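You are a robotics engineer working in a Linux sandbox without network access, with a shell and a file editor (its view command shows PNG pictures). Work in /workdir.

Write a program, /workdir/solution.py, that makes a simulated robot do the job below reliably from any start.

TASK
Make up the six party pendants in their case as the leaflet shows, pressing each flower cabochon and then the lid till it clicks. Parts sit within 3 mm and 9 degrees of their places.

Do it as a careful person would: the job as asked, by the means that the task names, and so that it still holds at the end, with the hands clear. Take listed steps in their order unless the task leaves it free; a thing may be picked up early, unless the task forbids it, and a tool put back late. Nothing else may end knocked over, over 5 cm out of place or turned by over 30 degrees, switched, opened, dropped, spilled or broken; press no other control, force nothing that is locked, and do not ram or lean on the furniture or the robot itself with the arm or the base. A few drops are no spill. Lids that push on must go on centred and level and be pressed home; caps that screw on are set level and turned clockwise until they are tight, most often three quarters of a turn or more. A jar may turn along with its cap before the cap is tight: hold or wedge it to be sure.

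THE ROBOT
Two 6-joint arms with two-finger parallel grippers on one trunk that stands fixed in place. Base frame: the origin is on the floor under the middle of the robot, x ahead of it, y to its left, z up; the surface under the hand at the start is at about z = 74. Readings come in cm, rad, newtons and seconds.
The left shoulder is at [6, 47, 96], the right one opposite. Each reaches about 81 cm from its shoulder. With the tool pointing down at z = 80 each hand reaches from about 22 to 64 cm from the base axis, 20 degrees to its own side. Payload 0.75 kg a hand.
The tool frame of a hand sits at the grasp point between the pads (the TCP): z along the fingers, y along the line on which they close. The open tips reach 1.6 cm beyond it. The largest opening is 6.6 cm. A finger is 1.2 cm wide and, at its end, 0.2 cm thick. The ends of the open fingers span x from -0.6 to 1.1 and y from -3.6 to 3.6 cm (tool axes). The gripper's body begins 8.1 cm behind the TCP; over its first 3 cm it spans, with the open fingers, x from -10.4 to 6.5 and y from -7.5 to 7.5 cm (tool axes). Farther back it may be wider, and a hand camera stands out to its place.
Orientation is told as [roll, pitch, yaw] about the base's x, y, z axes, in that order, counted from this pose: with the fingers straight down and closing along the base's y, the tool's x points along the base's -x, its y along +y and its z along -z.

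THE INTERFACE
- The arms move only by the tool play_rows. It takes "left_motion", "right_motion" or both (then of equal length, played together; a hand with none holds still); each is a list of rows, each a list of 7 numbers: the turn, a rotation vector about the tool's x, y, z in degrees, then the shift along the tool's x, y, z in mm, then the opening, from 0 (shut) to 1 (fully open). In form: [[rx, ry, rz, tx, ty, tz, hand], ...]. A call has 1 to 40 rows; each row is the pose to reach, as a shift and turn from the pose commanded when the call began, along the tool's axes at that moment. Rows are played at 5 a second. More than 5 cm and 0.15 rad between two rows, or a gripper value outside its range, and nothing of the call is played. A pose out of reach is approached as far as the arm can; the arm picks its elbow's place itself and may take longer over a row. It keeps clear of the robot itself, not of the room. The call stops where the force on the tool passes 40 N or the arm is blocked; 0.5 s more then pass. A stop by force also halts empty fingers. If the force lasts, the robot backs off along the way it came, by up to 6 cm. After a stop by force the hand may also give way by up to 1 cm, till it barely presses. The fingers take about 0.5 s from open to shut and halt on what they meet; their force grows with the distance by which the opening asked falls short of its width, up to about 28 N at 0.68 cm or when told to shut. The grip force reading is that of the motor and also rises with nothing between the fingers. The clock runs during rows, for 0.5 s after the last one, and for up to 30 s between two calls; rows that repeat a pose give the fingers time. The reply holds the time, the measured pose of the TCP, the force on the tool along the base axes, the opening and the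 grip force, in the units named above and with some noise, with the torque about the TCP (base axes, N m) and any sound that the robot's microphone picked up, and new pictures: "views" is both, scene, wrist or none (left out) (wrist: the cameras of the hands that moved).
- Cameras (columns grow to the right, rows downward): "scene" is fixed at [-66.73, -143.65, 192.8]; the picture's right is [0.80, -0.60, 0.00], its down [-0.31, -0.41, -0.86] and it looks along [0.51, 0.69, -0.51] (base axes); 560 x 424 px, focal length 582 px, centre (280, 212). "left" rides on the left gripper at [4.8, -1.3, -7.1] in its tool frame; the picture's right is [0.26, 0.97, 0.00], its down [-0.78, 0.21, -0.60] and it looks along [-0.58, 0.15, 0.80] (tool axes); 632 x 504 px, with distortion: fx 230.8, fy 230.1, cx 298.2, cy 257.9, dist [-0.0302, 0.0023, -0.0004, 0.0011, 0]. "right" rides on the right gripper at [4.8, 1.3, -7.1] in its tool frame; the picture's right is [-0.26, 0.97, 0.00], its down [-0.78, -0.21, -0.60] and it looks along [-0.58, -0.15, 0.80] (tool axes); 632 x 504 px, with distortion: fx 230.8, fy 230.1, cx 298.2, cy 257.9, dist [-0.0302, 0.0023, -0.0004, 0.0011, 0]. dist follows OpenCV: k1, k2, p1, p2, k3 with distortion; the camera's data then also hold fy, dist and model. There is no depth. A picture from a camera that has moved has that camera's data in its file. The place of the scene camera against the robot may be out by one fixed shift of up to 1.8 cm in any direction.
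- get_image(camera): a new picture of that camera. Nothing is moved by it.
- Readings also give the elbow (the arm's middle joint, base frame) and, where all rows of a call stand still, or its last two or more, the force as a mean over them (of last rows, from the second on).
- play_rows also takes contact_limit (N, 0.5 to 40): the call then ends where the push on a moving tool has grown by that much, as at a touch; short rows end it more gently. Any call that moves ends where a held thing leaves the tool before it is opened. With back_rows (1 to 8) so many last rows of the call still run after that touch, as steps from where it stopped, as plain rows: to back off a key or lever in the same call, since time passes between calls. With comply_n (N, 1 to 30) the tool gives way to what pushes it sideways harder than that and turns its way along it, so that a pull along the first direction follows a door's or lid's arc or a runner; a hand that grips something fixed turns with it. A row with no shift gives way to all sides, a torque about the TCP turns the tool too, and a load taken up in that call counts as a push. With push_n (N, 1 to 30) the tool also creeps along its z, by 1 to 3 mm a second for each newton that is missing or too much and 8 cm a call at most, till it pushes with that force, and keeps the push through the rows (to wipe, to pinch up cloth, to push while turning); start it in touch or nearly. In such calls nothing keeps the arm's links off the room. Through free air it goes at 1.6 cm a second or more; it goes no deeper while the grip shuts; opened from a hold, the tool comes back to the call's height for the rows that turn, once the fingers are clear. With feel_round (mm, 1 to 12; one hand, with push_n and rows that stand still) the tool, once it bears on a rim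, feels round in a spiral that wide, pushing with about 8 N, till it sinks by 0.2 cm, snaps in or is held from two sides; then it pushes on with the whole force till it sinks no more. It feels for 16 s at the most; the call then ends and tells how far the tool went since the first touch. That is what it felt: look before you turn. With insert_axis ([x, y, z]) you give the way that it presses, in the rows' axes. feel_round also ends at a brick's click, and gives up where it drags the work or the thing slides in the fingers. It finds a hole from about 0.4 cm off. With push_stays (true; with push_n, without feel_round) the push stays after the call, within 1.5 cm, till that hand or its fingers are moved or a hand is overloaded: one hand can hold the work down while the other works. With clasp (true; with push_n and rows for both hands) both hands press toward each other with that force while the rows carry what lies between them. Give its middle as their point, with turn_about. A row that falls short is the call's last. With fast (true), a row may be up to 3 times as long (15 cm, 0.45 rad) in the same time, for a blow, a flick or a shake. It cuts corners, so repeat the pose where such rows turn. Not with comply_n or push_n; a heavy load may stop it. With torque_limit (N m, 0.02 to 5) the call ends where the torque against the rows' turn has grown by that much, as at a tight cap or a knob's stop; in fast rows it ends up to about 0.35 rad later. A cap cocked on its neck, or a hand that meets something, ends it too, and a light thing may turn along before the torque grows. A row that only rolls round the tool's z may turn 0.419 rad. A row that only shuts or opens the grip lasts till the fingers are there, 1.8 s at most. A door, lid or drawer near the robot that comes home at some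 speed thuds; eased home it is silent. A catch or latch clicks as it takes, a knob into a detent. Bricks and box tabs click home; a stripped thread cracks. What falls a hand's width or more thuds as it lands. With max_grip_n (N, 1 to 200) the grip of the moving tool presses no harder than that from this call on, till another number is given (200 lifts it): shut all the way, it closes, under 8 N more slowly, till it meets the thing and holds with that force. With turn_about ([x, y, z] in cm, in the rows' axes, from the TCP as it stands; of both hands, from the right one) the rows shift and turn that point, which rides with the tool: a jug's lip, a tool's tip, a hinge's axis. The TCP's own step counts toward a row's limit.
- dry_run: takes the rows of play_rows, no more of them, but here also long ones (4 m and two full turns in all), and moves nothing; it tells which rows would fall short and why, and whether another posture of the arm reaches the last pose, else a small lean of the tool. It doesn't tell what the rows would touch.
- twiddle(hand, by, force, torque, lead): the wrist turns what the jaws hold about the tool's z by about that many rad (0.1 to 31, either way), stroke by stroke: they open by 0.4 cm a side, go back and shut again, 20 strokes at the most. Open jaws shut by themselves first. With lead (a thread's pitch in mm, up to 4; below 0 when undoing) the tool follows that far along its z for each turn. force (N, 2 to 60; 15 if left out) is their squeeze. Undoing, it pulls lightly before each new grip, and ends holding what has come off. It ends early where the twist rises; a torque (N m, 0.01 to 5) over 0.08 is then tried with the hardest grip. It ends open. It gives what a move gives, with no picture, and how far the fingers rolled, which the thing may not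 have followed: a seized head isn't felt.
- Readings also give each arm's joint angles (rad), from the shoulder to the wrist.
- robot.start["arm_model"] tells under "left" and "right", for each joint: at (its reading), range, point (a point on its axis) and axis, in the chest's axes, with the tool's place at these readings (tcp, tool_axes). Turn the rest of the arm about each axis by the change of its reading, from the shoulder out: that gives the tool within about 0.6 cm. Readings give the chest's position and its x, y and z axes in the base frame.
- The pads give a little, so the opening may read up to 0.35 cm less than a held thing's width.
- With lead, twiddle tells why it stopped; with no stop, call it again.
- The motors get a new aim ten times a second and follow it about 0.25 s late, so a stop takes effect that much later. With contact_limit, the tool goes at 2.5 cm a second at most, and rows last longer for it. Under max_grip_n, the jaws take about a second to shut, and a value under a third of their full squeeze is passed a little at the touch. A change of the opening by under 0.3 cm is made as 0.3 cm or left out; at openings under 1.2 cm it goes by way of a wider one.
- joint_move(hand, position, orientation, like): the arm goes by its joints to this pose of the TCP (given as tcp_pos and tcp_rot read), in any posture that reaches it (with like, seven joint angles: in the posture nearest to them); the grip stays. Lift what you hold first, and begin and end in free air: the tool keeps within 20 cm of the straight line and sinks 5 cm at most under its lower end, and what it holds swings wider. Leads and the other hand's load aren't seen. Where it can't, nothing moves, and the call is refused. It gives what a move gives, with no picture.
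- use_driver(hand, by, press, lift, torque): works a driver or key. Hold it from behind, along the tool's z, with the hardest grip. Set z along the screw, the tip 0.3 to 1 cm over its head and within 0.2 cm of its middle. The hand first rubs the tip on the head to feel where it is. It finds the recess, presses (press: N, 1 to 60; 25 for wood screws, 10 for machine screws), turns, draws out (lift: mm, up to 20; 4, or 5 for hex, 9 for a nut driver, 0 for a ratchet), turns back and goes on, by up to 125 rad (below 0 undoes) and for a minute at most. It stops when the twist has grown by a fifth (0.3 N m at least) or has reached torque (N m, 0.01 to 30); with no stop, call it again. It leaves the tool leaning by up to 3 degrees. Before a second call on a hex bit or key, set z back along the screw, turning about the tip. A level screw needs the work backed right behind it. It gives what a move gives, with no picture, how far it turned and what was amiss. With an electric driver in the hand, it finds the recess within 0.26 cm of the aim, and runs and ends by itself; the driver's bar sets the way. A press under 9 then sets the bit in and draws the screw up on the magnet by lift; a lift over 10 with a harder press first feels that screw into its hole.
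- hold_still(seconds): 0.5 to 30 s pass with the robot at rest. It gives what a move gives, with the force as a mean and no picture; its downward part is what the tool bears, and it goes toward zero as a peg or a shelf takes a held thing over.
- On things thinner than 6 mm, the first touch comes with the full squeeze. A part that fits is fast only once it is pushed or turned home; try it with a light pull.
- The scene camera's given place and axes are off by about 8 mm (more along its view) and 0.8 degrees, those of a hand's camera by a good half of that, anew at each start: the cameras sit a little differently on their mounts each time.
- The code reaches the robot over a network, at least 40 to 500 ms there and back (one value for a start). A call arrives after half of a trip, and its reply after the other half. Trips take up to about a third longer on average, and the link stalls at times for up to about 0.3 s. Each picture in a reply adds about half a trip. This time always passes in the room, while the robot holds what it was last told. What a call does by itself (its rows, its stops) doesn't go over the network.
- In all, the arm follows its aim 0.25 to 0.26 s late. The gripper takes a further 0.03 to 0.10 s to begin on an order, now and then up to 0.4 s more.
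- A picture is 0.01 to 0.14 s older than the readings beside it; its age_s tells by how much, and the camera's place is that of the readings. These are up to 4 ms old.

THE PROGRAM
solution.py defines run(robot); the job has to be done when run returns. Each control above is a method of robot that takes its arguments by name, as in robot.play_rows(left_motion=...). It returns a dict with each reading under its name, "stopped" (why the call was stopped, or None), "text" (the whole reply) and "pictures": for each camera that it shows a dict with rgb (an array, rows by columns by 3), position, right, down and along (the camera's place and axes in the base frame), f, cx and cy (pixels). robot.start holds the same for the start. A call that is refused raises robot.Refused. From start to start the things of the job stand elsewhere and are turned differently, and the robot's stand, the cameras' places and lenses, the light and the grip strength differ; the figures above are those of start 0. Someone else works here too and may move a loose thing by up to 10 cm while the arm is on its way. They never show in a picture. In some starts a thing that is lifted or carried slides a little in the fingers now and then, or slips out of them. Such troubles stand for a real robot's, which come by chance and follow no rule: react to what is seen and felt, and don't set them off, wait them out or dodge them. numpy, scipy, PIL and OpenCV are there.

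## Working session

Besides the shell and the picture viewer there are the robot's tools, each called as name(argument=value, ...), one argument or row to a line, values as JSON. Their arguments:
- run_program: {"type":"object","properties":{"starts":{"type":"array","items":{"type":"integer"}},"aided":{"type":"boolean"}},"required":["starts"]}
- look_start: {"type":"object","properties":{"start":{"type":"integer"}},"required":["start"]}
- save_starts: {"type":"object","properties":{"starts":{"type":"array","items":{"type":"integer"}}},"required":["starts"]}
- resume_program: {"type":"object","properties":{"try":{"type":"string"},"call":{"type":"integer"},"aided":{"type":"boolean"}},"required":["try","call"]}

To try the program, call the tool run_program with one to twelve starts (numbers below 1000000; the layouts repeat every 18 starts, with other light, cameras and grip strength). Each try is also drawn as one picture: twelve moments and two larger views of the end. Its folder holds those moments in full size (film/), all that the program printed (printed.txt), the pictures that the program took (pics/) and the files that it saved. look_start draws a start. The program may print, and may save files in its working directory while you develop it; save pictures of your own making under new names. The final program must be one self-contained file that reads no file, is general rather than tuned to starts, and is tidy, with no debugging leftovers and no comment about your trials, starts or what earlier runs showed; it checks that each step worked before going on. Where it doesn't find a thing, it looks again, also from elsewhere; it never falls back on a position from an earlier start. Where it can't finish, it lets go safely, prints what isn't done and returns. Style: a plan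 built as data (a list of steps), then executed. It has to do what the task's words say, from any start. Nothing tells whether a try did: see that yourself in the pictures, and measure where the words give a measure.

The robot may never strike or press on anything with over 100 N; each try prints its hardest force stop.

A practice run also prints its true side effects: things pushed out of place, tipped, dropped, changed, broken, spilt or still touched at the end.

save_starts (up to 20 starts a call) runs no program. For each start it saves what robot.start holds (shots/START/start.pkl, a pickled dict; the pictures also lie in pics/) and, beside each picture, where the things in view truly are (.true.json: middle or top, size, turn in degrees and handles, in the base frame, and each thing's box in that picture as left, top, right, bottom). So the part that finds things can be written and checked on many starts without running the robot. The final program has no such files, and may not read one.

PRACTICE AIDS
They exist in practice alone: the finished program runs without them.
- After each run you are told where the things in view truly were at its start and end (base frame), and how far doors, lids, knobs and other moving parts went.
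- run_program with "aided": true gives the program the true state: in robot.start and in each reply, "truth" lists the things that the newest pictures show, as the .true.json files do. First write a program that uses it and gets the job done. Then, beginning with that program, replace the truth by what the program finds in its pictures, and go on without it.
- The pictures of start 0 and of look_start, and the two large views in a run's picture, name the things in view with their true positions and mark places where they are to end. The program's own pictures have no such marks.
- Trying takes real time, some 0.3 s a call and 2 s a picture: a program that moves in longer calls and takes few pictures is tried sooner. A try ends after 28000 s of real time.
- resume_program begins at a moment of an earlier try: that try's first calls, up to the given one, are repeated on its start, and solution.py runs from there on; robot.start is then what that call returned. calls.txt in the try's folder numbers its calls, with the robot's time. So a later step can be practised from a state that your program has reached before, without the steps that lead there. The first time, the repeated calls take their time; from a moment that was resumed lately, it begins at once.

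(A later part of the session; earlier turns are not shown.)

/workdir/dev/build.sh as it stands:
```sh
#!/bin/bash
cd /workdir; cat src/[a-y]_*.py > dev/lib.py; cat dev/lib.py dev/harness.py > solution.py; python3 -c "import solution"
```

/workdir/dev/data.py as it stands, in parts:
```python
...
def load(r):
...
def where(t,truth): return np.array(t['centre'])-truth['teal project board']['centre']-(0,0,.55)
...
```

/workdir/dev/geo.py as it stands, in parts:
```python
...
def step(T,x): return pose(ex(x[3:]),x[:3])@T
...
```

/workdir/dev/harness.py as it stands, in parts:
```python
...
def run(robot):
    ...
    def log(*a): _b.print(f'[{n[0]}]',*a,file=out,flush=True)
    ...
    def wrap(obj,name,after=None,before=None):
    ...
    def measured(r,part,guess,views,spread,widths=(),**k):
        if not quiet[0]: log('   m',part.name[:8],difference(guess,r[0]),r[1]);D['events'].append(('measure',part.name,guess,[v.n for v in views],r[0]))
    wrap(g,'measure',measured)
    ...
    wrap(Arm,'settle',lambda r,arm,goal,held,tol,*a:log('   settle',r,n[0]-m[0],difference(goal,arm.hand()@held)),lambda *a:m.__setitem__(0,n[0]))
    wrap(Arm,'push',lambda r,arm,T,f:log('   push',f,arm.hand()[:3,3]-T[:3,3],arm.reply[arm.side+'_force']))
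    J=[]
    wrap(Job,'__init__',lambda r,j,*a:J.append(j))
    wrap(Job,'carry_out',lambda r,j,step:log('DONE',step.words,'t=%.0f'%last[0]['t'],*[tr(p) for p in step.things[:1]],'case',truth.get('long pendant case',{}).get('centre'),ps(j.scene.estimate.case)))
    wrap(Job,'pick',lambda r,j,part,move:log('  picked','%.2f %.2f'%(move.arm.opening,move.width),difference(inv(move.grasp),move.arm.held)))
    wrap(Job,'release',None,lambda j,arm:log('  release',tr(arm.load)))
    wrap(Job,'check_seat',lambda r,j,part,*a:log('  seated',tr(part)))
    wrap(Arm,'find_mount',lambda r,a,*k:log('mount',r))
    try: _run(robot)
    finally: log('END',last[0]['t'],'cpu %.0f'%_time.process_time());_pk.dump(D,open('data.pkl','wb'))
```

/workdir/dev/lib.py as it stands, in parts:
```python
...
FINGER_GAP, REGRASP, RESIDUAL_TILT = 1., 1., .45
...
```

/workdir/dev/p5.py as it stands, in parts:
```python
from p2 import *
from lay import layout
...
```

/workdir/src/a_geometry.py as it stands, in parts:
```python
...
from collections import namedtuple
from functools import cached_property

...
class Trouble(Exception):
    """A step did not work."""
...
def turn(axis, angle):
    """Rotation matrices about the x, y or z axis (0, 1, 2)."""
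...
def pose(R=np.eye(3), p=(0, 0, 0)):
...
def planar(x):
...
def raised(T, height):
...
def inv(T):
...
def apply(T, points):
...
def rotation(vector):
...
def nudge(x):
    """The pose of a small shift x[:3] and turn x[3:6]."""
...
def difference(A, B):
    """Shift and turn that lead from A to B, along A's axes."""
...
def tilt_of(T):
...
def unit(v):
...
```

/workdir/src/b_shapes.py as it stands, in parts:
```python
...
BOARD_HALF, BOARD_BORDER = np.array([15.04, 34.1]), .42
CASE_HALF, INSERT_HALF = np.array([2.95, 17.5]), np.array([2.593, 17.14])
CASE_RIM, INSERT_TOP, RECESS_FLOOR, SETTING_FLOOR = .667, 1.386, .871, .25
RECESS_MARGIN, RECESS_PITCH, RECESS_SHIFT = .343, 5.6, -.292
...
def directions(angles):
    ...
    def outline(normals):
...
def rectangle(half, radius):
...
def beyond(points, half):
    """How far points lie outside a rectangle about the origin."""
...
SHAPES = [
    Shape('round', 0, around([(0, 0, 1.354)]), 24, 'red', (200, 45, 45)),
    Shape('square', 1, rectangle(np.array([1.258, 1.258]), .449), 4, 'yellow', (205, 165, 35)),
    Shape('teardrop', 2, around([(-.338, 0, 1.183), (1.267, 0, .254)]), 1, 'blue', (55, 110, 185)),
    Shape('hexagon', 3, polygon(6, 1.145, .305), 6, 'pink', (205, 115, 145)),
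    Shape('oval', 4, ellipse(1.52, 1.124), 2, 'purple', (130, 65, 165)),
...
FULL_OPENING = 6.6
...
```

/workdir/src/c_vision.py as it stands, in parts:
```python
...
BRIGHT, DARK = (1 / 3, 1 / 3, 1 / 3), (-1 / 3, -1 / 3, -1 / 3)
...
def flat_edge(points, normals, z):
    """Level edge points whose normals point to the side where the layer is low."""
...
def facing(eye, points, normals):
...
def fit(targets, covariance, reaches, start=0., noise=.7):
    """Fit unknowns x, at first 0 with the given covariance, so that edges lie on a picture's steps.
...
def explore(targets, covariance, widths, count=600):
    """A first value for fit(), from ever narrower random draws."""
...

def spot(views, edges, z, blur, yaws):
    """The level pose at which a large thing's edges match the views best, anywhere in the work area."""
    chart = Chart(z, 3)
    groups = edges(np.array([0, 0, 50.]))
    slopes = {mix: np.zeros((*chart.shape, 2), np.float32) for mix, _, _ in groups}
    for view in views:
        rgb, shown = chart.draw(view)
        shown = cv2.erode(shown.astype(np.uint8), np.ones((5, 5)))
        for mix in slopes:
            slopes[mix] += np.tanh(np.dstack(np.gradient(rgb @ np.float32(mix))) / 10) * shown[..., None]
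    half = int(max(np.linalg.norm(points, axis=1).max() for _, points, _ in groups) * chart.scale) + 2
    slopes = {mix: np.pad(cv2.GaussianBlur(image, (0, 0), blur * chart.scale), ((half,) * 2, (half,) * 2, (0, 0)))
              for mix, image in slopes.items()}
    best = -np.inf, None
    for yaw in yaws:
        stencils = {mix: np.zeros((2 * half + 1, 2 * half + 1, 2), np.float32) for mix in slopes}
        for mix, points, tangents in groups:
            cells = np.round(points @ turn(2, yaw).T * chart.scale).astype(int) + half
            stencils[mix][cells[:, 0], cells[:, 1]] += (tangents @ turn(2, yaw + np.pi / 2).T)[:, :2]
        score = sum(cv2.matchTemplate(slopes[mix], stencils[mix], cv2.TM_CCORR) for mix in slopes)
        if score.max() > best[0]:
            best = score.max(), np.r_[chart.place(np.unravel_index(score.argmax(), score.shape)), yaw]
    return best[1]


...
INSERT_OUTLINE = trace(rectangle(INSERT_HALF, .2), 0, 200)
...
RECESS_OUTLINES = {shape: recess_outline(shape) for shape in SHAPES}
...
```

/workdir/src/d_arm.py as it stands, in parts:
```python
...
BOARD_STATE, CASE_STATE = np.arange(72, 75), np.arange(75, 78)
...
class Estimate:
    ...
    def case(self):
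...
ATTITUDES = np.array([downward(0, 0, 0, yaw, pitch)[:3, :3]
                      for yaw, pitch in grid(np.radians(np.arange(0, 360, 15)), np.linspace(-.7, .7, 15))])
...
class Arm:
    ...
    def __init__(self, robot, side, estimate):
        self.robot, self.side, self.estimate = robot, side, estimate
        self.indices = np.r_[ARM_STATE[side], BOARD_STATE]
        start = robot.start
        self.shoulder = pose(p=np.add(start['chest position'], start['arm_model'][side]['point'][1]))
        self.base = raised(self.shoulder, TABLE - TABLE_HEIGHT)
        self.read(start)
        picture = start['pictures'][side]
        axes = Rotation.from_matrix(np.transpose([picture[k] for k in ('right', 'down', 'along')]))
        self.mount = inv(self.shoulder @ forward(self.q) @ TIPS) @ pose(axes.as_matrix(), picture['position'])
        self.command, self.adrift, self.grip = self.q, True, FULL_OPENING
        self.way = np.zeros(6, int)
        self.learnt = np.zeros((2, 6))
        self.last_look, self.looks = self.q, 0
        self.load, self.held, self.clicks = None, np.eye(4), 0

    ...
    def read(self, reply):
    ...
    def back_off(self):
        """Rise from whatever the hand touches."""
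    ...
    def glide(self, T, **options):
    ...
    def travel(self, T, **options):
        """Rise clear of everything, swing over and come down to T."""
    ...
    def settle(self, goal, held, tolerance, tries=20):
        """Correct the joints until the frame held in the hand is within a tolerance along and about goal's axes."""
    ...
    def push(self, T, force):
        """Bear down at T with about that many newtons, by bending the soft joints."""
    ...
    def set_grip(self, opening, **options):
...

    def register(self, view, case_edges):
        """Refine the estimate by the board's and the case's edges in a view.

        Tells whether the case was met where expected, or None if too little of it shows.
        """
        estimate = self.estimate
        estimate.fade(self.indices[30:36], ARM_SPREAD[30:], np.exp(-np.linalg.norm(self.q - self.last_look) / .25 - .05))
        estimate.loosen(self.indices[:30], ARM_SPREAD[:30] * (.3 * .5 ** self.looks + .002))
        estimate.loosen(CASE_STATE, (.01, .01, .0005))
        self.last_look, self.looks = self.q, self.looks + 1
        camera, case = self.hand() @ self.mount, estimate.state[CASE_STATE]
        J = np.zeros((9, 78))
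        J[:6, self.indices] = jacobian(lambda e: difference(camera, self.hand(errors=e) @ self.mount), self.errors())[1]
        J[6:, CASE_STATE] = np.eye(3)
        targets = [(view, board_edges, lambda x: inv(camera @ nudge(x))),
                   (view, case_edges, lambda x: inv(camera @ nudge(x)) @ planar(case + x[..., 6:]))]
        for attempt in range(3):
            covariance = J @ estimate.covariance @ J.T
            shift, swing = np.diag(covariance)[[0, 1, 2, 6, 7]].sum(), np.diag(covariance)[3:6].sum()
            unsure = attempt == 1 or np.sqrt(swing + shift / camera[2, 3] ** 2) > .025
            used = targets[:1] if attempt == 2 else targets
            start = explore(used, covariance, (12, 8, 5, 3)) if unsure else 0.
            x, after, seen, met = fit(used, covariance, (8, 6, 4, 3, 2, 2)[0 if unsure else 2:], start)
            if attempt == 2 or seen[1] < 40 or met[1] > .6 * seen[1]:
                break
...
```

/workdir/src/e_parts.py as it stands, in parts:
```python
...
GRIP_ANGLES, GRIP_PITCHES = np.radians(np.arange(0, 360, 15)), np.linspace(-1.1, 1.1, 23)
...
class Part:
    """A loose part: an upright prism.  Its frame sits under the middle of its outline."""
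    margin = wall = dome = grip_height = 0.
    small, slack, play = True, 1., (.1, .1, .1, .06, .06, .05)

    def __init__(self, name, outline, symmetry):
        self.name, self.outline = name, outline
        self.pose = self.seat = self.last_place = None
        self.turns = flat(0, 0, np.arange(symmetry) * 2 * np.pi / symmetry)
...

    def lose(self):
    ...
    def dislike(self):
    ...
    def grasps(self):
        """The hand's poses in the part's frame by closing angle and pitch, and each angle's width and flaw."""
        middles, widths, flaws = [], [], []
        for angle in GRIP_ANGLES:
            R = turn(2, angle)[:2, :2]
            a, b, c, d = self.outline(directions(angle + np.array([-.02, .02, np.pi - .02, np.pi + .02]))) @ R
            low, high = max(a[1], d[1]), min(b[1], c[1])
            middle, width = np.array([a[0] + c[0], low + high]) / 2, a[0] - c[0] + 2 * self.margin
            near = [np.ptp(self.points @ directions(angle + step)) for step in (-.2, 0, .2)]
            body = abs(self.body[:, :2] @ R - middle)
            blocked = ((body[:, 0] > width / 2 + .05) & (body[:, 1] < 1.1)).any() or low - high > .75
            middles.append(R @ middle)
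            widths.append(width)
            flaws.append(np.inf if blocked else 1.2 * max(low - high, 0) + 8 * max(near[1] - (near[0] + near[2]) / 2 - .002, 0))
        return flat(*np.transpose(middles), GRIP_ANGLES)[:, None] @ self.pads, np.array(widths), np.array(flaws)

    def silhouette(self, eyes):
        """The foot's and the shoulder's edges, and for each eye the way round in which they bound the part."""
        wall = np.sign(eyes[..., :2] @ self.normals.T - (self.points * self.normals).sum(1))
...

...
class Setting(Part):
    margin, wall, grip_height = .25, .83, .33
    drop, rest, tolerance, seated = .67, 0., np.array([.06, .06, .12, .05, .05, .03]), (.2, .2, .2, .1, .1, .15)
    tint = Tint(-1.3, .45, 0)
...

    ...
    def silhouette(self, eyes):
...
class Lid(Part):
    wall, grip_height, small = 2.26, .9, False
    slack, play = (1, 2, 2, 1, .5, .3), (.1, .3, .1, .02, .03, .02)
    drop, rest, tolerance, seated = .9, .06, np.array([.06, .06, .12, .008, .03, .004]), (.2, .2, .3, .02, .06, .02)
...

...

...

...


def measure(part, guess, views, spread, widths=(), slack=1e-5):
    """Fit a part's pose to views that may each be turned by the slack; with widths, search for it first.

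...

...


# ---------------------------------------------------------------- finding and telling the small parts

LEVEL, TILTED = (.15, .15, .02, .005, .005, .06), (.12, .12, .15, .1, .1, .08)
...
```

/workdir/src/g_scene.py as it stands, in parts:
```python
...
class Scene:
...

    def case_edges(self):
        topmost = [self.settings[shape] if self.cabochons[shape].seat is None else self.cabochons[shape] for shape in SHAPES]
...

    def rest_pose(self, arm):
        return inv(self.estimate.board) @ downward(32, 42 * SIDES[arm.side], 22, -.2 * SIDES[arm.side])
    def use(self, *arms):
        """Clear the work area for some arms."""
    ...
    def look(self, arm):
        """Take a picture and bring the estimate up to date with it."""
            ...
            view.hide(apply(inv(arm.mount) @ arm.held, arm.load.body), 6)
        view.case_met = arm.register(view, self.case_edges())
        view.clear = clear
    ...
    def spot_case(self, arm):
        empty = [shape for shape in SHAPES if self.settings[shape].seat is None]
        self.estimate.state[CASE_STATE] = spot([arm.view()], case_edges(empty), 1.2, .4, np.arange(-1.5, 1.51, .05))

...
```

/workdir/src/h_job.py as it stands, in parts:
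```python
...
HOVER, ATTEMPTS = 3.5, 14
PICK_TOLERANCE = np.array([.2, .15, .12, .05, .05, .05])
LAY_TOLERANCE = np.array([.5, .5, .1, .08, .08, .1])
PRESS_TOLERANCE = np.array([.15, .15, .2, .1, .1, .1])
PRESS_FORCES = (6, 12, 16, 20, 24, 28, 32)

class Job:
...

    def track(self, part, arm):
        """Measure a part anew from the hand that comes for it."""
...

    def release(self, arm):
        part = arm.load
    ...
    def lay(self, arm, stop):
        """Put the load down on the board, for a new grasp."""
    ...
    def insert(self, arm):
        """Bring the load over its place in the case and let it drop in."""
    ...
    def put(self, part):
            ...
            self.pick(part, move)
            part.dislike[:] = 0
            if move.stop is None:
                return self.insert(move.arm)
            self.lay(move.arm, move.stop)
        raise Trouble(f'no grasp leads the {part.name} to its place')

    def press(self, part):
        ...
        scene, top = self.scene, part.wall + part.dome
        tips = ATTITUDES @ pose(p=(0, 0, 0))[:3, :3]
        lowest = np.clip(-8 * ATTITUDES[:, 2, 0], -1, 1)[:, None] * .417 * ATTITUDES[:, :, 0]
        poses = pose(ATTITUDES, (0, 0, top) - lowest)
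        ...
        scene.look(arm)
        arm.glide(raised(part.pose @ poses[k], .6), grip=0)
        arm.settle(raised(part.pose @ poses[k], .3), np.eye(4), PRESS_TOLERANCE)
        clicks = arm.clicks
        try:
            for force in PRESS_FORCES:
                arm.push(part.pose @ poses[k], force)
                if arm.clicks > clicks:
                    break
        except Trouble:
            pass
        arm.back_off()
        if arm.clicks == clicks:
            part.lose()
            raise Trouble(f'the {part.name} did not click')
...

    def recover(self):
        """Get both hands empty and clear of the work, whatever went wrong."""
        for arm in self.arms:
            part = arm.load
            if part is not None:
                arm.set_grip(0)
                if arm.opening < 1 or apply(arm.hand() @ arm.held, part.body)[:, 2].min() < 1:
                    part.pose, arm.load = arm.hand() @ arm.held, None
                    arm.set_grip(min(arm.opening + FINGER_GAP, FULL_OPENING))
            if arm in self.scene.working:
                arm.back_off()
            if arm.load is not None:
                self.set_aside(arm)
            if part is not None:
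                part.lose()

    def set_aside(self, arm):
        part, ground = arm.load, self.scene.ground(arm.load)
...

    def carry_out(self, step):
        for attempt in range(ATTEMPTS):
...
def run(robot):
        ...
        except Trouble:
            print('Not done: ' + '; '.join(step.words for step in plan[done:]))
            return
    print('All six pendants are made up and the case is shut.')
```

View /tmp/o.png

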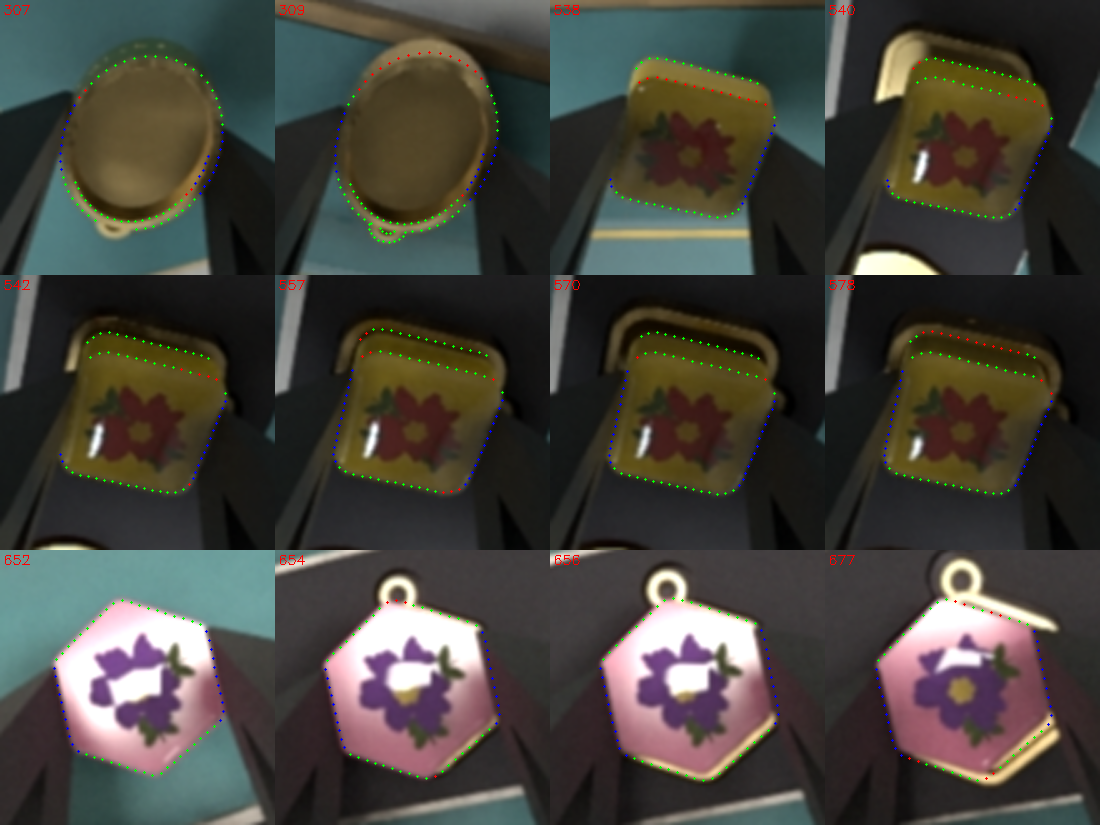

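```bash
cd /workdir; python3 - <<'E'
p='src/e_parts.py';s=open(p).read()
i=s.index('def measure(');j=s.index('# ---------------------------------------------------------------- finding and telling')
s=s[:i]+'''def measure(part, guess, views, spread, widths=(), slack=1e-5, axes=None):
    """Fit a part's pose, which may be off by a spread along and about some axes (or its own).

    Each view may be turned by the slack.  With widths, the part is searched for first.
    Returns the pose and the share of the part's edge points that were met in each view.
    """
    axes = guess @ pose(p=(0, 0, part.wall)) if axes is None else axes
    rest = inv(axes) @ guess

    def placer(k, seen):
        return lambda x: pose(rotation(x[..., 6 + 2 * k:8 + 2 * k] @ np.eye(2, 3))) @ seen @ nudge(x) @ rest
    targets = [(view, part.edges, placer(k, inv(view.pose) @ axes)) for k, view in enumerate(views)]
    covariance = np.diag(np.r_[spread, [slack] * 2 * len(views)]) ** 2
    start = explore(targets, covariance, widths, 200)
    x, _, seen, met = fit(targets, covariance, (3, 2, 2) if widths else (5, 4, 3, 2, 2), start, noise=.5)
    return axes @ nudge(x) @ rest, met / np.maximum(seen, 20)


def sight_axes(part, view):
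    """Axes on a part whose z runs along the line of sight."""
    point = apply(part.pose, np.array([(0, 0, part.wall)]))[0]
    z = unit(point - view.pose[:3, 3])
    x = unit(np.cross(view.pose[:3, 1], z))
    return pose(np.transpose([x, np.cross(z, x), z]), point)


'''+s[j:]
i=s.index("        middles, widths, flaws = [], [], []");j=s.index("    def silhouette(self, eyes):\n        \"\"\"The foot")
s=s[:i]+'''        middles, widths, flaws = [], [], []
        for angle in GRIP_ANGLES:
            R = turn(2, angle)[:2, :2]
            a, b, c, d = self.outline(directions(angle + np.array([-.02, .02, np.pi - .02, np.pi + .02]))) @ R
            low, high = max(a[1], d[1]), min(b[1], c[1])
            middle, width = np.array([a[0] + c[0], low + high]) / 2, a[0] - c[0] + 2 * self.margin
            near = [np.ptp(self.points @ directions(angle + step)) for step in (-.2, 0, .2)]
            body = abs(self.body[:, :2] @ R - middle)
            over_loop = ((body[:, 0] > width / 2 + .05) & (body[:, 1] < 1.1)).any()
            askew, unsteady = max(low - high, 0), max(near[1] - (near[0] + near[2]) / 2 - .002, 0)
            middles.append((*(R @ middle), .19 * over_loop))
            widths.append(width)
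            flaws.append(np.inf if askew > .75 else 1.2 * askew + 8 * unsteady + over_loop)
        return pose(turn(2, GRIP_ANGLES), middles)[:, None] @ self.pads, np.array(widths), np.array(flaws)

'''+s[j:]
s=s.replace("small, slack, play = True, 1., (.1, .1, .1, .06, .06, .05)","small, slack = True, 1.")
s=s.replace("slack, play = (1, 2, 2, 1, .5, .3), (.1, .3, .1, .02, .03, .02)","slack = (1, 2, 2, 1, .5, .3)")
s=s.replace("seated = .67, 0.,","seated = .67, -.08,")
open(p,'w').write(s)

p='src/b_shapes.py';s=open(p).read()
s=s.replace("1.386, .871, .25","1.386, .871, .33")
open(p,'w').write(s)

p='src/c_vision.py';s=open(p).read()
i=s.index('def case_edges')
s=s[:i]+'''def case_edges(empty):
    """The dark insert's outline, and the light floors of the empty recesses."""
    def edges(eye):
        points, normals = INSERT_OUTLINE
        found = [(DARK, *flat_edge(points, normals, np.where(facing(eye, points, normals), CASE_RIM, INSERT_TOP)))]
        for points, normals in (RECESS_OUTLINES[shape] for shape in empty):
            heights = np.where(facing(eye, points, normals), INSERT_TOP, RECESS_FLOOR)
            found.append((BRIGHT, *flat_edge(points, normals, heights)))
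        return found
    return edges


def content_edges(parts):
    """The edges of parts that sit in the case."""
    return lambda eye: [(mix, apply(part.seat, points), tangents @ part.seat[:3, :3].T) for part in parts
                        for mix, points, tangents in part.edges(apply(inv(part.seat), eye[None])[0])]


'''
s=s.replace('''def spot(views, edges, z, blur, yaws):
    """The level pose at which a large thing's edges match the views best, anywhere in the work area."""''','''def spot(views, edges, z, blur, yaws, within=np.inf):
    """The level pose at which a large thing's edges match the views best, anywhere within a rectangle."""''')
s=s.replace("""for mix in slopes)
        if score.max()""","""for mix in slopes)
        score[beyond(chart.points, within).reshape(chart.shape) > 0] = -np.inf
        if score.max()""")
open(p,'w').write(s)

p='src/d_arm.py';s=open(p).read()
s=s.replace("def register(self, view, case_edges):","def register(self, view, case_edges, content_edges):")
s=s.replace("""        targets = [(view, board_edges, lambda x: inv(camera @ nudge(x))),
                   (view, case_edges, lambda x: inv(camera @ nudge(x)) @ planar(case + x[..., 6:]))]
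""","""        targets = [(view, board_edges, lambda x: inv(camera @ nudge(x)))]
        targets += [(view, edges, lambda x: inv(camera @ nudge(x)) @ planar(case + x[..., 6:]))
                    for edges in (case_edges, content_edges)]
""")
s=s.replace("self.load, self.held, self.clicks = None, np.eye(4), 0","self.load = self.held = self.source = None\n        self.clicks = 0")
open(p,'w').write(s)

p='src/g_scene.py';s=open(p).read()
i=s.index("    def case_edges(self)");j=s.index("    def rest_pose")
s=s[:i]+'''    def empty_recesses(self):
        return [shape for shape in SHAPES if self.settings[shape].seat is None]

    def contents(self):
        """The uppermost part in each filled recess."""
        stacks = [[part for part in (self.settings[shape], self.cabochons[shape]) if part.seat is not None] for shape in SHAPES]
        return [stack[-1] for stack in stacks if stack]

'''+s[j:]
s=s.replace("arm.register(view, self.case_edges())","arm.register(view, case_edges(self.empty_recesses()), content_edges(self.contents()))")
s=s.replace("""        empty = [shape for shape in SHAPES if self.settings[shape].seat is None]
        self.estimate.state[CASE_STATE] = spot([arm.view()], case_edges(empty), 1.2, .4, np.arange(-1.5, 1.51, .05))""","""        self.estimate.state[CASE_STATE] = spot([arm.view()], case_edges(self.empty_recesses()), 1.2, .4,
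                                               np.arange(-1.5, 1.51, .05), BOARD_HALF)""")
open(p,'w').write(s)

p='src/h_job.py';s=open(p).read()
i=s.index("    def track(self");j=s.index("    def release(self")
s=s[:i]+'''    def track(self, part, arm, gripped=False):
        """Measure a part anew from the hand that comes for it."""
        view = self.scene.look(arm)
        if part.small and (gripped or tilt_of(part.pose) > .05):
            T, met = measure(part, part.pose, [view], SAME_DEPTH, (5, 3, 2), axes=sight_axes(part, view))
        else:
            T, met = measure(part, part.pose, [view], np.multiply(LEVEL, part.slack), (5, 3, 2))
        if met[0] < .5:
            part.lose()
            raise Trouble(f'the {part.name} is not where it was')
        part.pose = T

    def check_hold(self, arm, *helpers):
        """See whether the load has slid in the fingers, and how far."""
        views = [self.scene.look(arm) for arm in (arm, *helpers)]
        part, hand = arm.load, arm.hand()
        if part.small:
            T, met = hand @ arm.held, measure(part, hand @ arm.held, views, STILL, axes=hand)[1] + .1
            tries = [(SLIDE, ()), (2.5 * SLIDE, (8, 5, 3, 2))]
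        else:
            T, met = measure(part, hand @ arm.held, views, LID_PLAY)
            tries = [(3 * LID_PLAY, (8, 5, 3, 2))]
        for spread, widths in tries:
            if met[0] < .85:
                other = measure(part, hand @ arm.held, views, spread, widths, axes=hand if part.small else None)
                T, met = max((T, met), other, key=lambda way: way[1].mean())
        if met[0] < .5:
            raise Trouble(f'the {part.name} is not seen in the hand')
        arm.held = inv(hand) @ T
        return views[0]

    def pick(self, part, move):
        arm, grasp = move.arm, move.grasp

        def short_of(distance):
            return part.pose @ grasp @ pose(p=(0, 0, -distance))
        self.scene.use(arm)
        arm.travel(short_of(HOVER), grip=min(move.width + FINGER_GAP, FULL_OPENING))
        self.track(part, arm)
        above = part.wall - part.grip_height + .6
        arm.glide(short_of(above + .3))
        self.track(part, arm)
        arm.settle(short_of(above), np.eye(4), PICK_TOLERANCE * (1.5, 1, 2.5, 1, 1, 1), 8)
        arm.glide(short_of(.25))
        arm.settle(short_of(0), np.eye(4), PICK_TOLERANCE)
        arm.load, arm.held, arm.source = part, inv(arm.hand()) @ part.pose, arm.hand()
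        arm.set_grip(0)
        if abs(arm.opening + .1 - move.width) > .5:
            raise Trouble(f'the fingers did not close on the {part.name} as they should')
        self.track(part, arm, gripped=True)
        arm.held = inv(arm.hand()) @ part.pose
        arm.glide(raised(arm.hand(), HOVER + (not part.small)))
        self.check_hold(arm)

'''+s[j:]
s=s.replace("PRESS_FORCES = (6, 12, 16, 20, 24, 28, 32)","""PRESS_FORCES = (3, 8, 12, 16, 20, 24, 28, 32)
SAME_DEPTH = np.array([.15, .15, .02, .03, .03, .06])
STILL, SLIDE = np.array([.015, .015, .015, .01, .01, .01]), np.array([.15, .03, .12, .03, .12, .03])
LID_PLAY = np.array([.1, .3, .1, .02, .03, .02])""")
s=s.replace("""            part.dislike[:] = 0
            if move.stop is None:
                return self.insert(move.arm)
            self.lay(move.arm, move.stop)
""","""            if move.stop is None:
                return self.insert(move.arm)
            self.lay(move.arm, move.stop)
            part.dislike[:] = 0
""")
s=s.replace("        tips = ATTITUDES @ pose(p=(0, 0, 0))[:3, :3]\n","")
s=s.replace("""        try:
            for force in PRESS_FORCES:
                arm.push(part.pose @ poses[k], force)
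                if arm.clicks > clicks:
                    break
        except Trouble:
            pass
        arm.back_off()
""","""        with suppress(Trouble):
            arm.glide(part.pose @ poses[k])
            for force in PRESS_FORCES:
                if arm.clicks == clicks:
                    arm.push(part.pose @ poses[k], force)
            arm.push(part.pose @ poses[k], 0)
            arm.glide(raised(arm.hand(), .6))
        arm.back_off()
""")
s=s.replace("arm.settle(raised(part.pose @ poses[k], .3), np.eye(4), PRESS_TOLERANCE)","arm.settle(raised(part.pose @ poses[k], .45), np.eye(4), PRESS_TOLERANCE, 8)").replace("poses[k], .6), grip=0)","poses[k], .8), grip=0)").replace("PRESS_TOLERANCE = np.array([.15, .15, .2,","PRESS_TOLERANCE = np.array([.2, .2, .3,")
i=s.index("    def recover(self");j=s.index("    def carry_out(self")
s=s[:i]+'''    def recover(self):
        """Get the hands empty and clear of the work: what is still held goes back to where it came from."""
        for arm in self.scene.working:
            if arm.load is not None:
                with suppress(Trouble):
                    arm.set_grip(0)
                    if arm.opening > 1 and np.linalg.norm(difference(arm.source, arm.hand())[:3]) > .8:
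                        arm.back_off()
                        arm.travel(raised(arm.source, .6))
                        arm.settle(raised(arm.source, .2), np.eye(4), LAY_TOLERANCE, 5)
                part = arm.load
                part.pose, arm.load = arm.hand() @ arm.held, None
                part.lose()
                arm.set_grip(min(arm.opening + FINGER_GAP, FULL_OPENING))
            arm.back_off()

'''+s[j:]
s=s.replace("""            print('Not done: ' + '; '.join(step.words for step in plan[done:]))
""","""            with suppress(Trouble):
                job.recover()
                job.scene.use()
            print('Not done: ' + '; '.join(step.words for step in plan[done:]))
""")
open(p,'w').write(s)
p='src/a_geometry.py';s=open(p).read()
s=s.replace("from functools","from contextlib import suppress\nfrom functools")
open(p,'w').write(s)
p='dev/harness.py';s=open(p).read()
s=s.replace("if not quiet[0]: log('   m',part.name[:8],difference(guess,r[0]),r[1]);","if not quiet[0]: log('   m' if spread is not STILL else '   still',part.name[:8],difference(guess,r[0]) if spread is not STILL else '',r[1]);")
s=s.replace("    wrap(Arm,'find_mount'","    h=[0]\n    wrap(Job,'check_hold',lambda r,j,arm,*a:abs(h[0]-arm.held).max()>1e-6 and arm.load.small and log('   SLID',difference(np.eye(4),arm.held@inv(h[0]))),lambda j,arm,*a:h.__setitem__(0,arm.held))\n    wrap(Arm,'find_mount'")
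open(p,'w').write(s)
E
dev/build.sh; cd dev; sed -i 's/^from p2 import \*/from ld import *\nimport time\nparts=list(PARTS.values())[:12]\ndef nm(p): return p.name.replace(" setting"," pendant setting").replace(" cabochon"," flower cabochon")\ndef where(t,truth): return np.array(t["centre"])-truth["teal project board"]["centre"]-(0,0,.55)/' p5.py; python3 p5.py 0 5 10 14 16
```

```text
round setting  [1. 1. 1. 0. 0. 0. 0. 0. 0. 0. 1. 1. 1.]
square setting [1.    inf 0.96 0.28 0.96  inf 0.    inf 0.96 0.28 0.96  inf 1.  ]
teardrop setti [1.18 1.7   inf  inf 0.   0.   0.   0.   0.    inf  inf 1.69 1.18]
hexagon settin [1.26 2.01 1.   0.99 0.26 1.01 0.   0.99 0.26 1.01 1.   1.99 1.26]
oval setting   [1.17 1.57 1.86 0.92 0.81 0.45 0.   0.45 0.81 0.9  1.84 1.55 1.17]
triangle setti [1.   1.98 1.3  1.98 0.   0.98 0.3  0.98 0.   1.98 1.3  1.98 1.  ]
red cabochon   [0. 0. 0. 0. 0. 0. 0. 0. 0. 0. 0. 0. 0.]
yellow cabocho [0.    inf 1.11 0.33 0.94  inf 0.    inf 1.11 0.33 0.94  inf 0.  ]
blue cabochon  [0.16 0.73  inf  inf 0.   0.   0.   0.   0.    inf  inf 0.74 0.16]
pink cabochon  [0.22 1.12 0.   1.1  0.22 1.12 0.   1.1  0.22 1.12 0.   1.1  0.22]
purple cabocho [0.18 0.57 0.85 0.9  0.81 0.45 0.   0.45 0.81 0.91 0.86 0.57 0.18]
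green cabochon [0.   1.   0.41 0.98 0.   1.   0.41 0.98 0.   1.   0.41 0.98 0.  ]
0 rou:L0 squ:L-2 tea:L0(-13,21)L0 hex:L2 ova:L3(-13,-9)R1 tri:L0(-13,-6)R0 red:R0(-13,-6)L0 yel:R0(-13,-6)L0 blu:R10(-13,-29)R5 pin:R-3 pur:R1 gre:R0 lid:L1 5s
5 rou:L0 squ:L0 tea:L-8(-14,18)L0 hex:L3 ova:L5(-13,-12)L5 tri:L3(-13,-15)R-2 red:R0(-13,-9)L0 yel:R5(-13,-9)L0 blu:R3(-13,-9)L0 pin:R6 pur:R6 gre:R-5 lid:L2 7s
10 rou:L0 squ:L0 tea:L4 hex:L3 ova:L5 tri:L6 red:R0(-13,-9)L0 yel:R0(-13,-9)L0 blu:R0(-13,-9)L0 pin:R5(-13,-12)L2 pur:R6 gre:FAIL lid:L2 6s
14 rou:L0 squ:L2(-13,-6)L0 hex:L0(-13,21)L3 ova:L0(-13,-6)R1 tri:L-2(-13,-9)R0 red:R0(-13,-6)L0 yel:R0(-13,-6)L0 blu:L0 pin:R-3 pur:R1 gre:FAIL lid:L1 6s
16 rou:L-1(-13,-0)L-1 squ:L-4(-13,3)L2 tea:L4 ova:L0(-13,-0)R5 tri:FAIL red:R0(-13,-6)L1 yel:R0(-13,-6)L2 blu:R-2(-13,-9)L4 pin:L5 pur:R5 gre:R10(-14,-29)R-2 lid:L5 6s
```

run_program(
  starts=[2,0,5],
  aided=true,
)

```text
start 2: the program ran to its end; ended at 1762 s after 988 calls; force stops 0; side effects: none; picture: runs/017_start2/film.png
truly, at the start (base frame, cm): round pendant setting middle [51.5, 35.9, 75.5], turned -139.0 degrees; square pendant setting middle [28.9, 11.9, 75.5], turned 122.0 degrees; teardrop pendant setting middle [56.8, 16.2, 75.5], turned -136.0 degrees; hexagon pendant setting middle [55.0, 7.0, 75.5], turned -122.0 degrees; oval pendant setting middle [51.7, 27.1, 75.5], turned -125.0 degrees; triangle pendant setting middle [57.2, 39.1, 75.0], turned 3.0 degrees; red flower cabochon middle [30.4, -26.3, 75.7], turned -175.0 degrees; yellow flower cabochon middle [32.0, -19.4, 75.7], turned 139.0 degrees; blue flower cabochon middle [57.0, -10.3, 75.7], turned -105.0 degrees; pink flower cabochon middle [52.8, -3.2, 75.7],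 turned -99.0 degrees; purple flower cabochon middle [45.6, -29.9, 75.7], turned 55.0 degrees; green flower cabochon middle [57.6, -16.2, 75.7], turned -77.0 degrees; clear pendant case lid middle [36.0, 4.0, 76.2], turned -90.0 degrees; teal project board middle [43.5, 4.0, 74.5], turned -90.0 degrees; long pendant case middle [47.0, 4.0, 75.8], turned -90.0 degrees
truly, at the end (base frame, cm): square pendant setting middle [46.7, 12.5, 76.3], turned -90.0 degrees; teardrop pendant setting middle [46.7, 6.9, 76.3], turned -91.0 degrees; hexagon pendant setting middle [46.7, 1.2, 76.3], turned -90.0 degrees; oval pendant setting middle [46.7, -4.3, 76.3], turned -86.0 degrees; triangle pendant setting middle [46.8, -9.9, 76.3], turned -90.0 degrees; red flower cabochon middle [46.4, 18.1, 76.8], turned -48.0 degrees; yellow flower cabochon middle [46.4, 12.5, 76.8], turned 1.0 degrees; blue flower cabochon middle [46.4, 6.9, 76.8], turned -89.0 degrees; pink flower cabochon middle [46.4, 1.2, 76.8], turned -91.0 degrees; purple flower cabochon middle [46.5, -4.3, 76.8], turned -89.0 degrees; green flower cabochon middle [46.5, -9.9, 76.8], turned -91.0 degrees; clear pendant case lid middle [46.8, 4.1, 76.8], turned 90.0 degrees
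lay the triangle setting in its recess: the left arm was held up (stopped in row 17 (left hand): the held thing left the tool; the commanded pose is now the measured one)
put the blue cabochon on: the blue cabochon is not where it was
All six pendants are made up and the case is shut.

start 0: the program ran to its end; ended at 1005 s after 654 calls; force stops 0; side effects: none; picture: runs/017_start0/film.png
truly, at the start (base frame, cm): round pendant setting middle [54.1, 37.0, 75.5], turned 122.0 degrees; square pendant setting middle [56.2, 11.7, 75.5], turned 45.0 degrees; teardrop pendant setting middle [26.8, 31.7, 74.4], turned -157.0 degrees; hexagon pendant setting middle [54.3, 25.7, 75.5], turned 94.0 degrees; oval pendant setting middle [27.5, 18.5, 75.1], turned 72.0 degrees; triangle pendant setting middle [46.7, 29.8, 75.5], turned -78.0 degrees; red flower cabochon middle [37.2, -28.0, 75.7], turned 127.0 degrees; yellow flower cabochon middle [43.5, -25.7, 75.7], turned 31.0 degrees; blue flower cabochon middle [59.1, -12.0, 75.3], turned 71.0 degrees; pink flower cabochon middle [56.7, -23.1, 75.7], turned 108.0 degrees; purple flower cabochon middle [32.4, -29.8, 75.7], turned 88.0 degrees; green flower cabochon middle [30.3, 4.3, 75.7], turned 89.0 degrees; clear pendant case lid middle [36.0, 4.0, 76.2], turned -90.0 degrees; long pendant case middle [47.0, 4.0, 75.8], turned -90.0 degrees; teal project board middle [43.5, 4.0, 74.5], turned -90.0 degrees
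truly, at the end (base frame, cm): round pendant setting middle [46.9, 18.2, 76.3], turned -89.0 degrees; square pendant setting middle [46.9, 12.6, 76.3], turned -92.0 degrees; teardrop pendant setting middle [46.9, 6.9, 76.3], turned -92.0 degrees; hexagon pendant setting middle [46.8, 1.3, 76.3], turned -90.0 degrees; oval pendant setting middle [46.8, -4.3, 76.3], turned -91.0 degrees; triangle pendant setting middle [46.8, -9.9, 76.3], turned -91.0 degrees; red flower cabochon middle [46.6, 18.2, 76.8], turned 118.0 degrees; yellow flower cabochon middle [46.6, 12.6, 76.8], turned 178.0 degrees; pink flower cabochon middle [56.7, -23.1, 75.7], turned 108.0 degrees; purple flower cabochon middle [32.4, -29.8, 75.7], turned 88.0 degrees; green flower cabochon middle [30.3, 4.3, 75.7], turned 89.0 degrees; clear pendant case lid middle [36.0, 4.0, 76.2], turned -90.0 degrees; long pendant case middle [46.9, 4.1, 75.8], turned -90.0 degrees; teal project board middle [43.5, 4.0, 74.5], turned -90.0 degrees; pendant set leaflet middle [79.8, 5.2, 87.3], turned -97.0 degrees
lay the square setting in its recess: the left arm cannot reach that far
put the blue cabochon on: the right arm cannot reach that far
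put the blue cabochon on: the right arm cannot reach that far
put the blue cabochon on: the right arm cannot reach that far
put the blue cabochon on: the right arm cannot reach that far
put the blue cabochon on: the right arm cannot reach that far
put the blue cabochon on: the right arm cannot reach that far
put the blue cabochon on: the right arm cannot reach that far
put the blue cabochon on: the right arm cannot reach that far
put the blue cabochon on: the right arm cannot reach that far
put the blue cabochon on: the right arm cannot reach that far
put the blue cabochon on: the right arm cannot reach that far
put the blue cabochon on: the right arm cannot reach that far
put the blue cabochon on: the right arm cannot reach that far
put the blue cabochon on: the right arm cannot reach that far
Not done: put the blue cabochon on; press the blue cabochon home; put the pink cabochon on; press the pink cabochon home; put the purple cabochon on; press the purple cabochon home; put the green cabochon on; press the green cabochon home; put the lid on; press the lid home; take the hands away

start 5: the program ran to its end; ended at 502 s after 256 calls; force stops 0; side effects: none; picture: runs/017_start5/film.png
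truly, at the start (base frame, cm): round pendant setting middle [34.3, 19.2, 75.5], turned 108.0 degrees; square pendant setting middle [33.9, 40.1, 75.5], turned 38.0 degrees; teardrop pendant setting middle [62.9, 2.5, 75.5], turned 169.0 degrees; hexagon pendant setting middle [33.9, 8.9, 75.5], turned 114.0 degrees; oval pendant setting middle [61.4, 8.2, 75.5], turned -178.0 degrees; triangle pendant setting middle [62.4, 18.6, 75.5], turned -167.0 degrees; red flower cabochon middle [57.2, -28.6, 74.6], turned 94.0 degrees; yellow flower cabochon middle [34.9, -25.9, 75.2], turned 84.0 degrees; blue flower cabochon middle [63.4, -23.4, 75.7], turned 14.0 degrees; pink flower cabochon middle [55.2, -13.1, 75.7], turned 94.0 degrees; purple flower cabochon middle [42.7, -21.5, 75.7], turned -43.0 degrees; green flower cabochon middle [61.4, -7.8, 75.7], turned 149.0 degrees; clear pendant case lid middle [41.0, 9.0, 76.2], turned -90.0 degrees; teal project board middle [48.5, 9.0, 74.5], turned -90.0 degrees; long pendant case middle [52.0, 9.0, 75.8], turned -90.0 degrees
truly, at the end (base frame, cm): round pendant setting middle [52.0, 23.1, 76.3], turned -90.0 degrees; square pendant setting middle [52.0, 17.3, 76.3], turned -90.0 degrees; teardrop pendant setting middle [66.6, 0.4, 74.4], turned 138.0 degrees; oval pendant setting middle [61.4, 8.2, 75.5], turned -178.0 degrees; triangle pendant setting middle [62.4, 18.6, 75.5], turned -167.0 degrees; red flower cabochon middle [57.2, -28.6, 74.6], turned 94.0 degrees; yellow flower cabochon middle [34.9, -25.9, 75.2], turned 85.0 degrees; blue flower cabochon middle [63.4, -23.4, 75.7], turned 14.0 degrees; pink flower cabochon middle [55.2, -13.1, 75.7], turned 94.0 degrees; purple flower cabochon middle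 [42.7, -21.5, 75.7], turned -43.0 degrees; green flower cabochon middle [61.4, -7.8, 75.7], turned 150.0 degrees; clear pendant case lid middle [41.0, 9.0, 76.2], turned -90.0 degrees; teal project board middle [48.5, 9.0, 74.5], turned -90.0 degrees; long pendant case middle [52.0, 9.0, 75.8], turned -90.0 degrees
lay the teardrop setting in its recess: the left arm was held up (stopped in row 4 (left hand): the held thing left the tool; the commanded pose is now the measured one)
lay the teardrop setting in its recess: the right arm cannot reach that far
lay the teardrop setting in its recess: the right arm cannot reach that far
lay the teardrop setting in its recess: the right arm cannot reach that far
lay the teardrop setting in its recess: the right arm cannot reach that far
lay the teardrop setting in its recess: the right arm cannot reach that far
lay the teardrop setting in its recess: the right arm cannot reach that far
lay the teardrop setting in its recess: the right arm cannot reach that far
lay the teardrop setting in its recess: the right arm cannot reach that far
lay the teardrop setting in its recess: the right arm cannot reach that far
lay the teardrop setting in its recess: the right arm cannot reach that far
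lay the teardrop setting in its recess: the right arm cannot reach that far
lay the teardrop setting in its recess: the right arm cannot reach that far
lay the teardrop setting in its recess: the right arm cannot reach that far
Not done: lay the teardrop setting in its recess; lay the hexagon setting in its recess; lay the oval setting in its recess; lay the triangle setting in its recess; put the red cabochon on; press the red cabochon home; put the yellow cabochon on; press the yellow cabochon home; put the blue cabochon on; press the blue cabochon home; put the pink cabochon on; press the pink cabochon home; put the purple cabochon on; press the purple cabochon home; put the green cabochon on; press the green cabochon home; put the lid on; press the lid home; take the hands away
```

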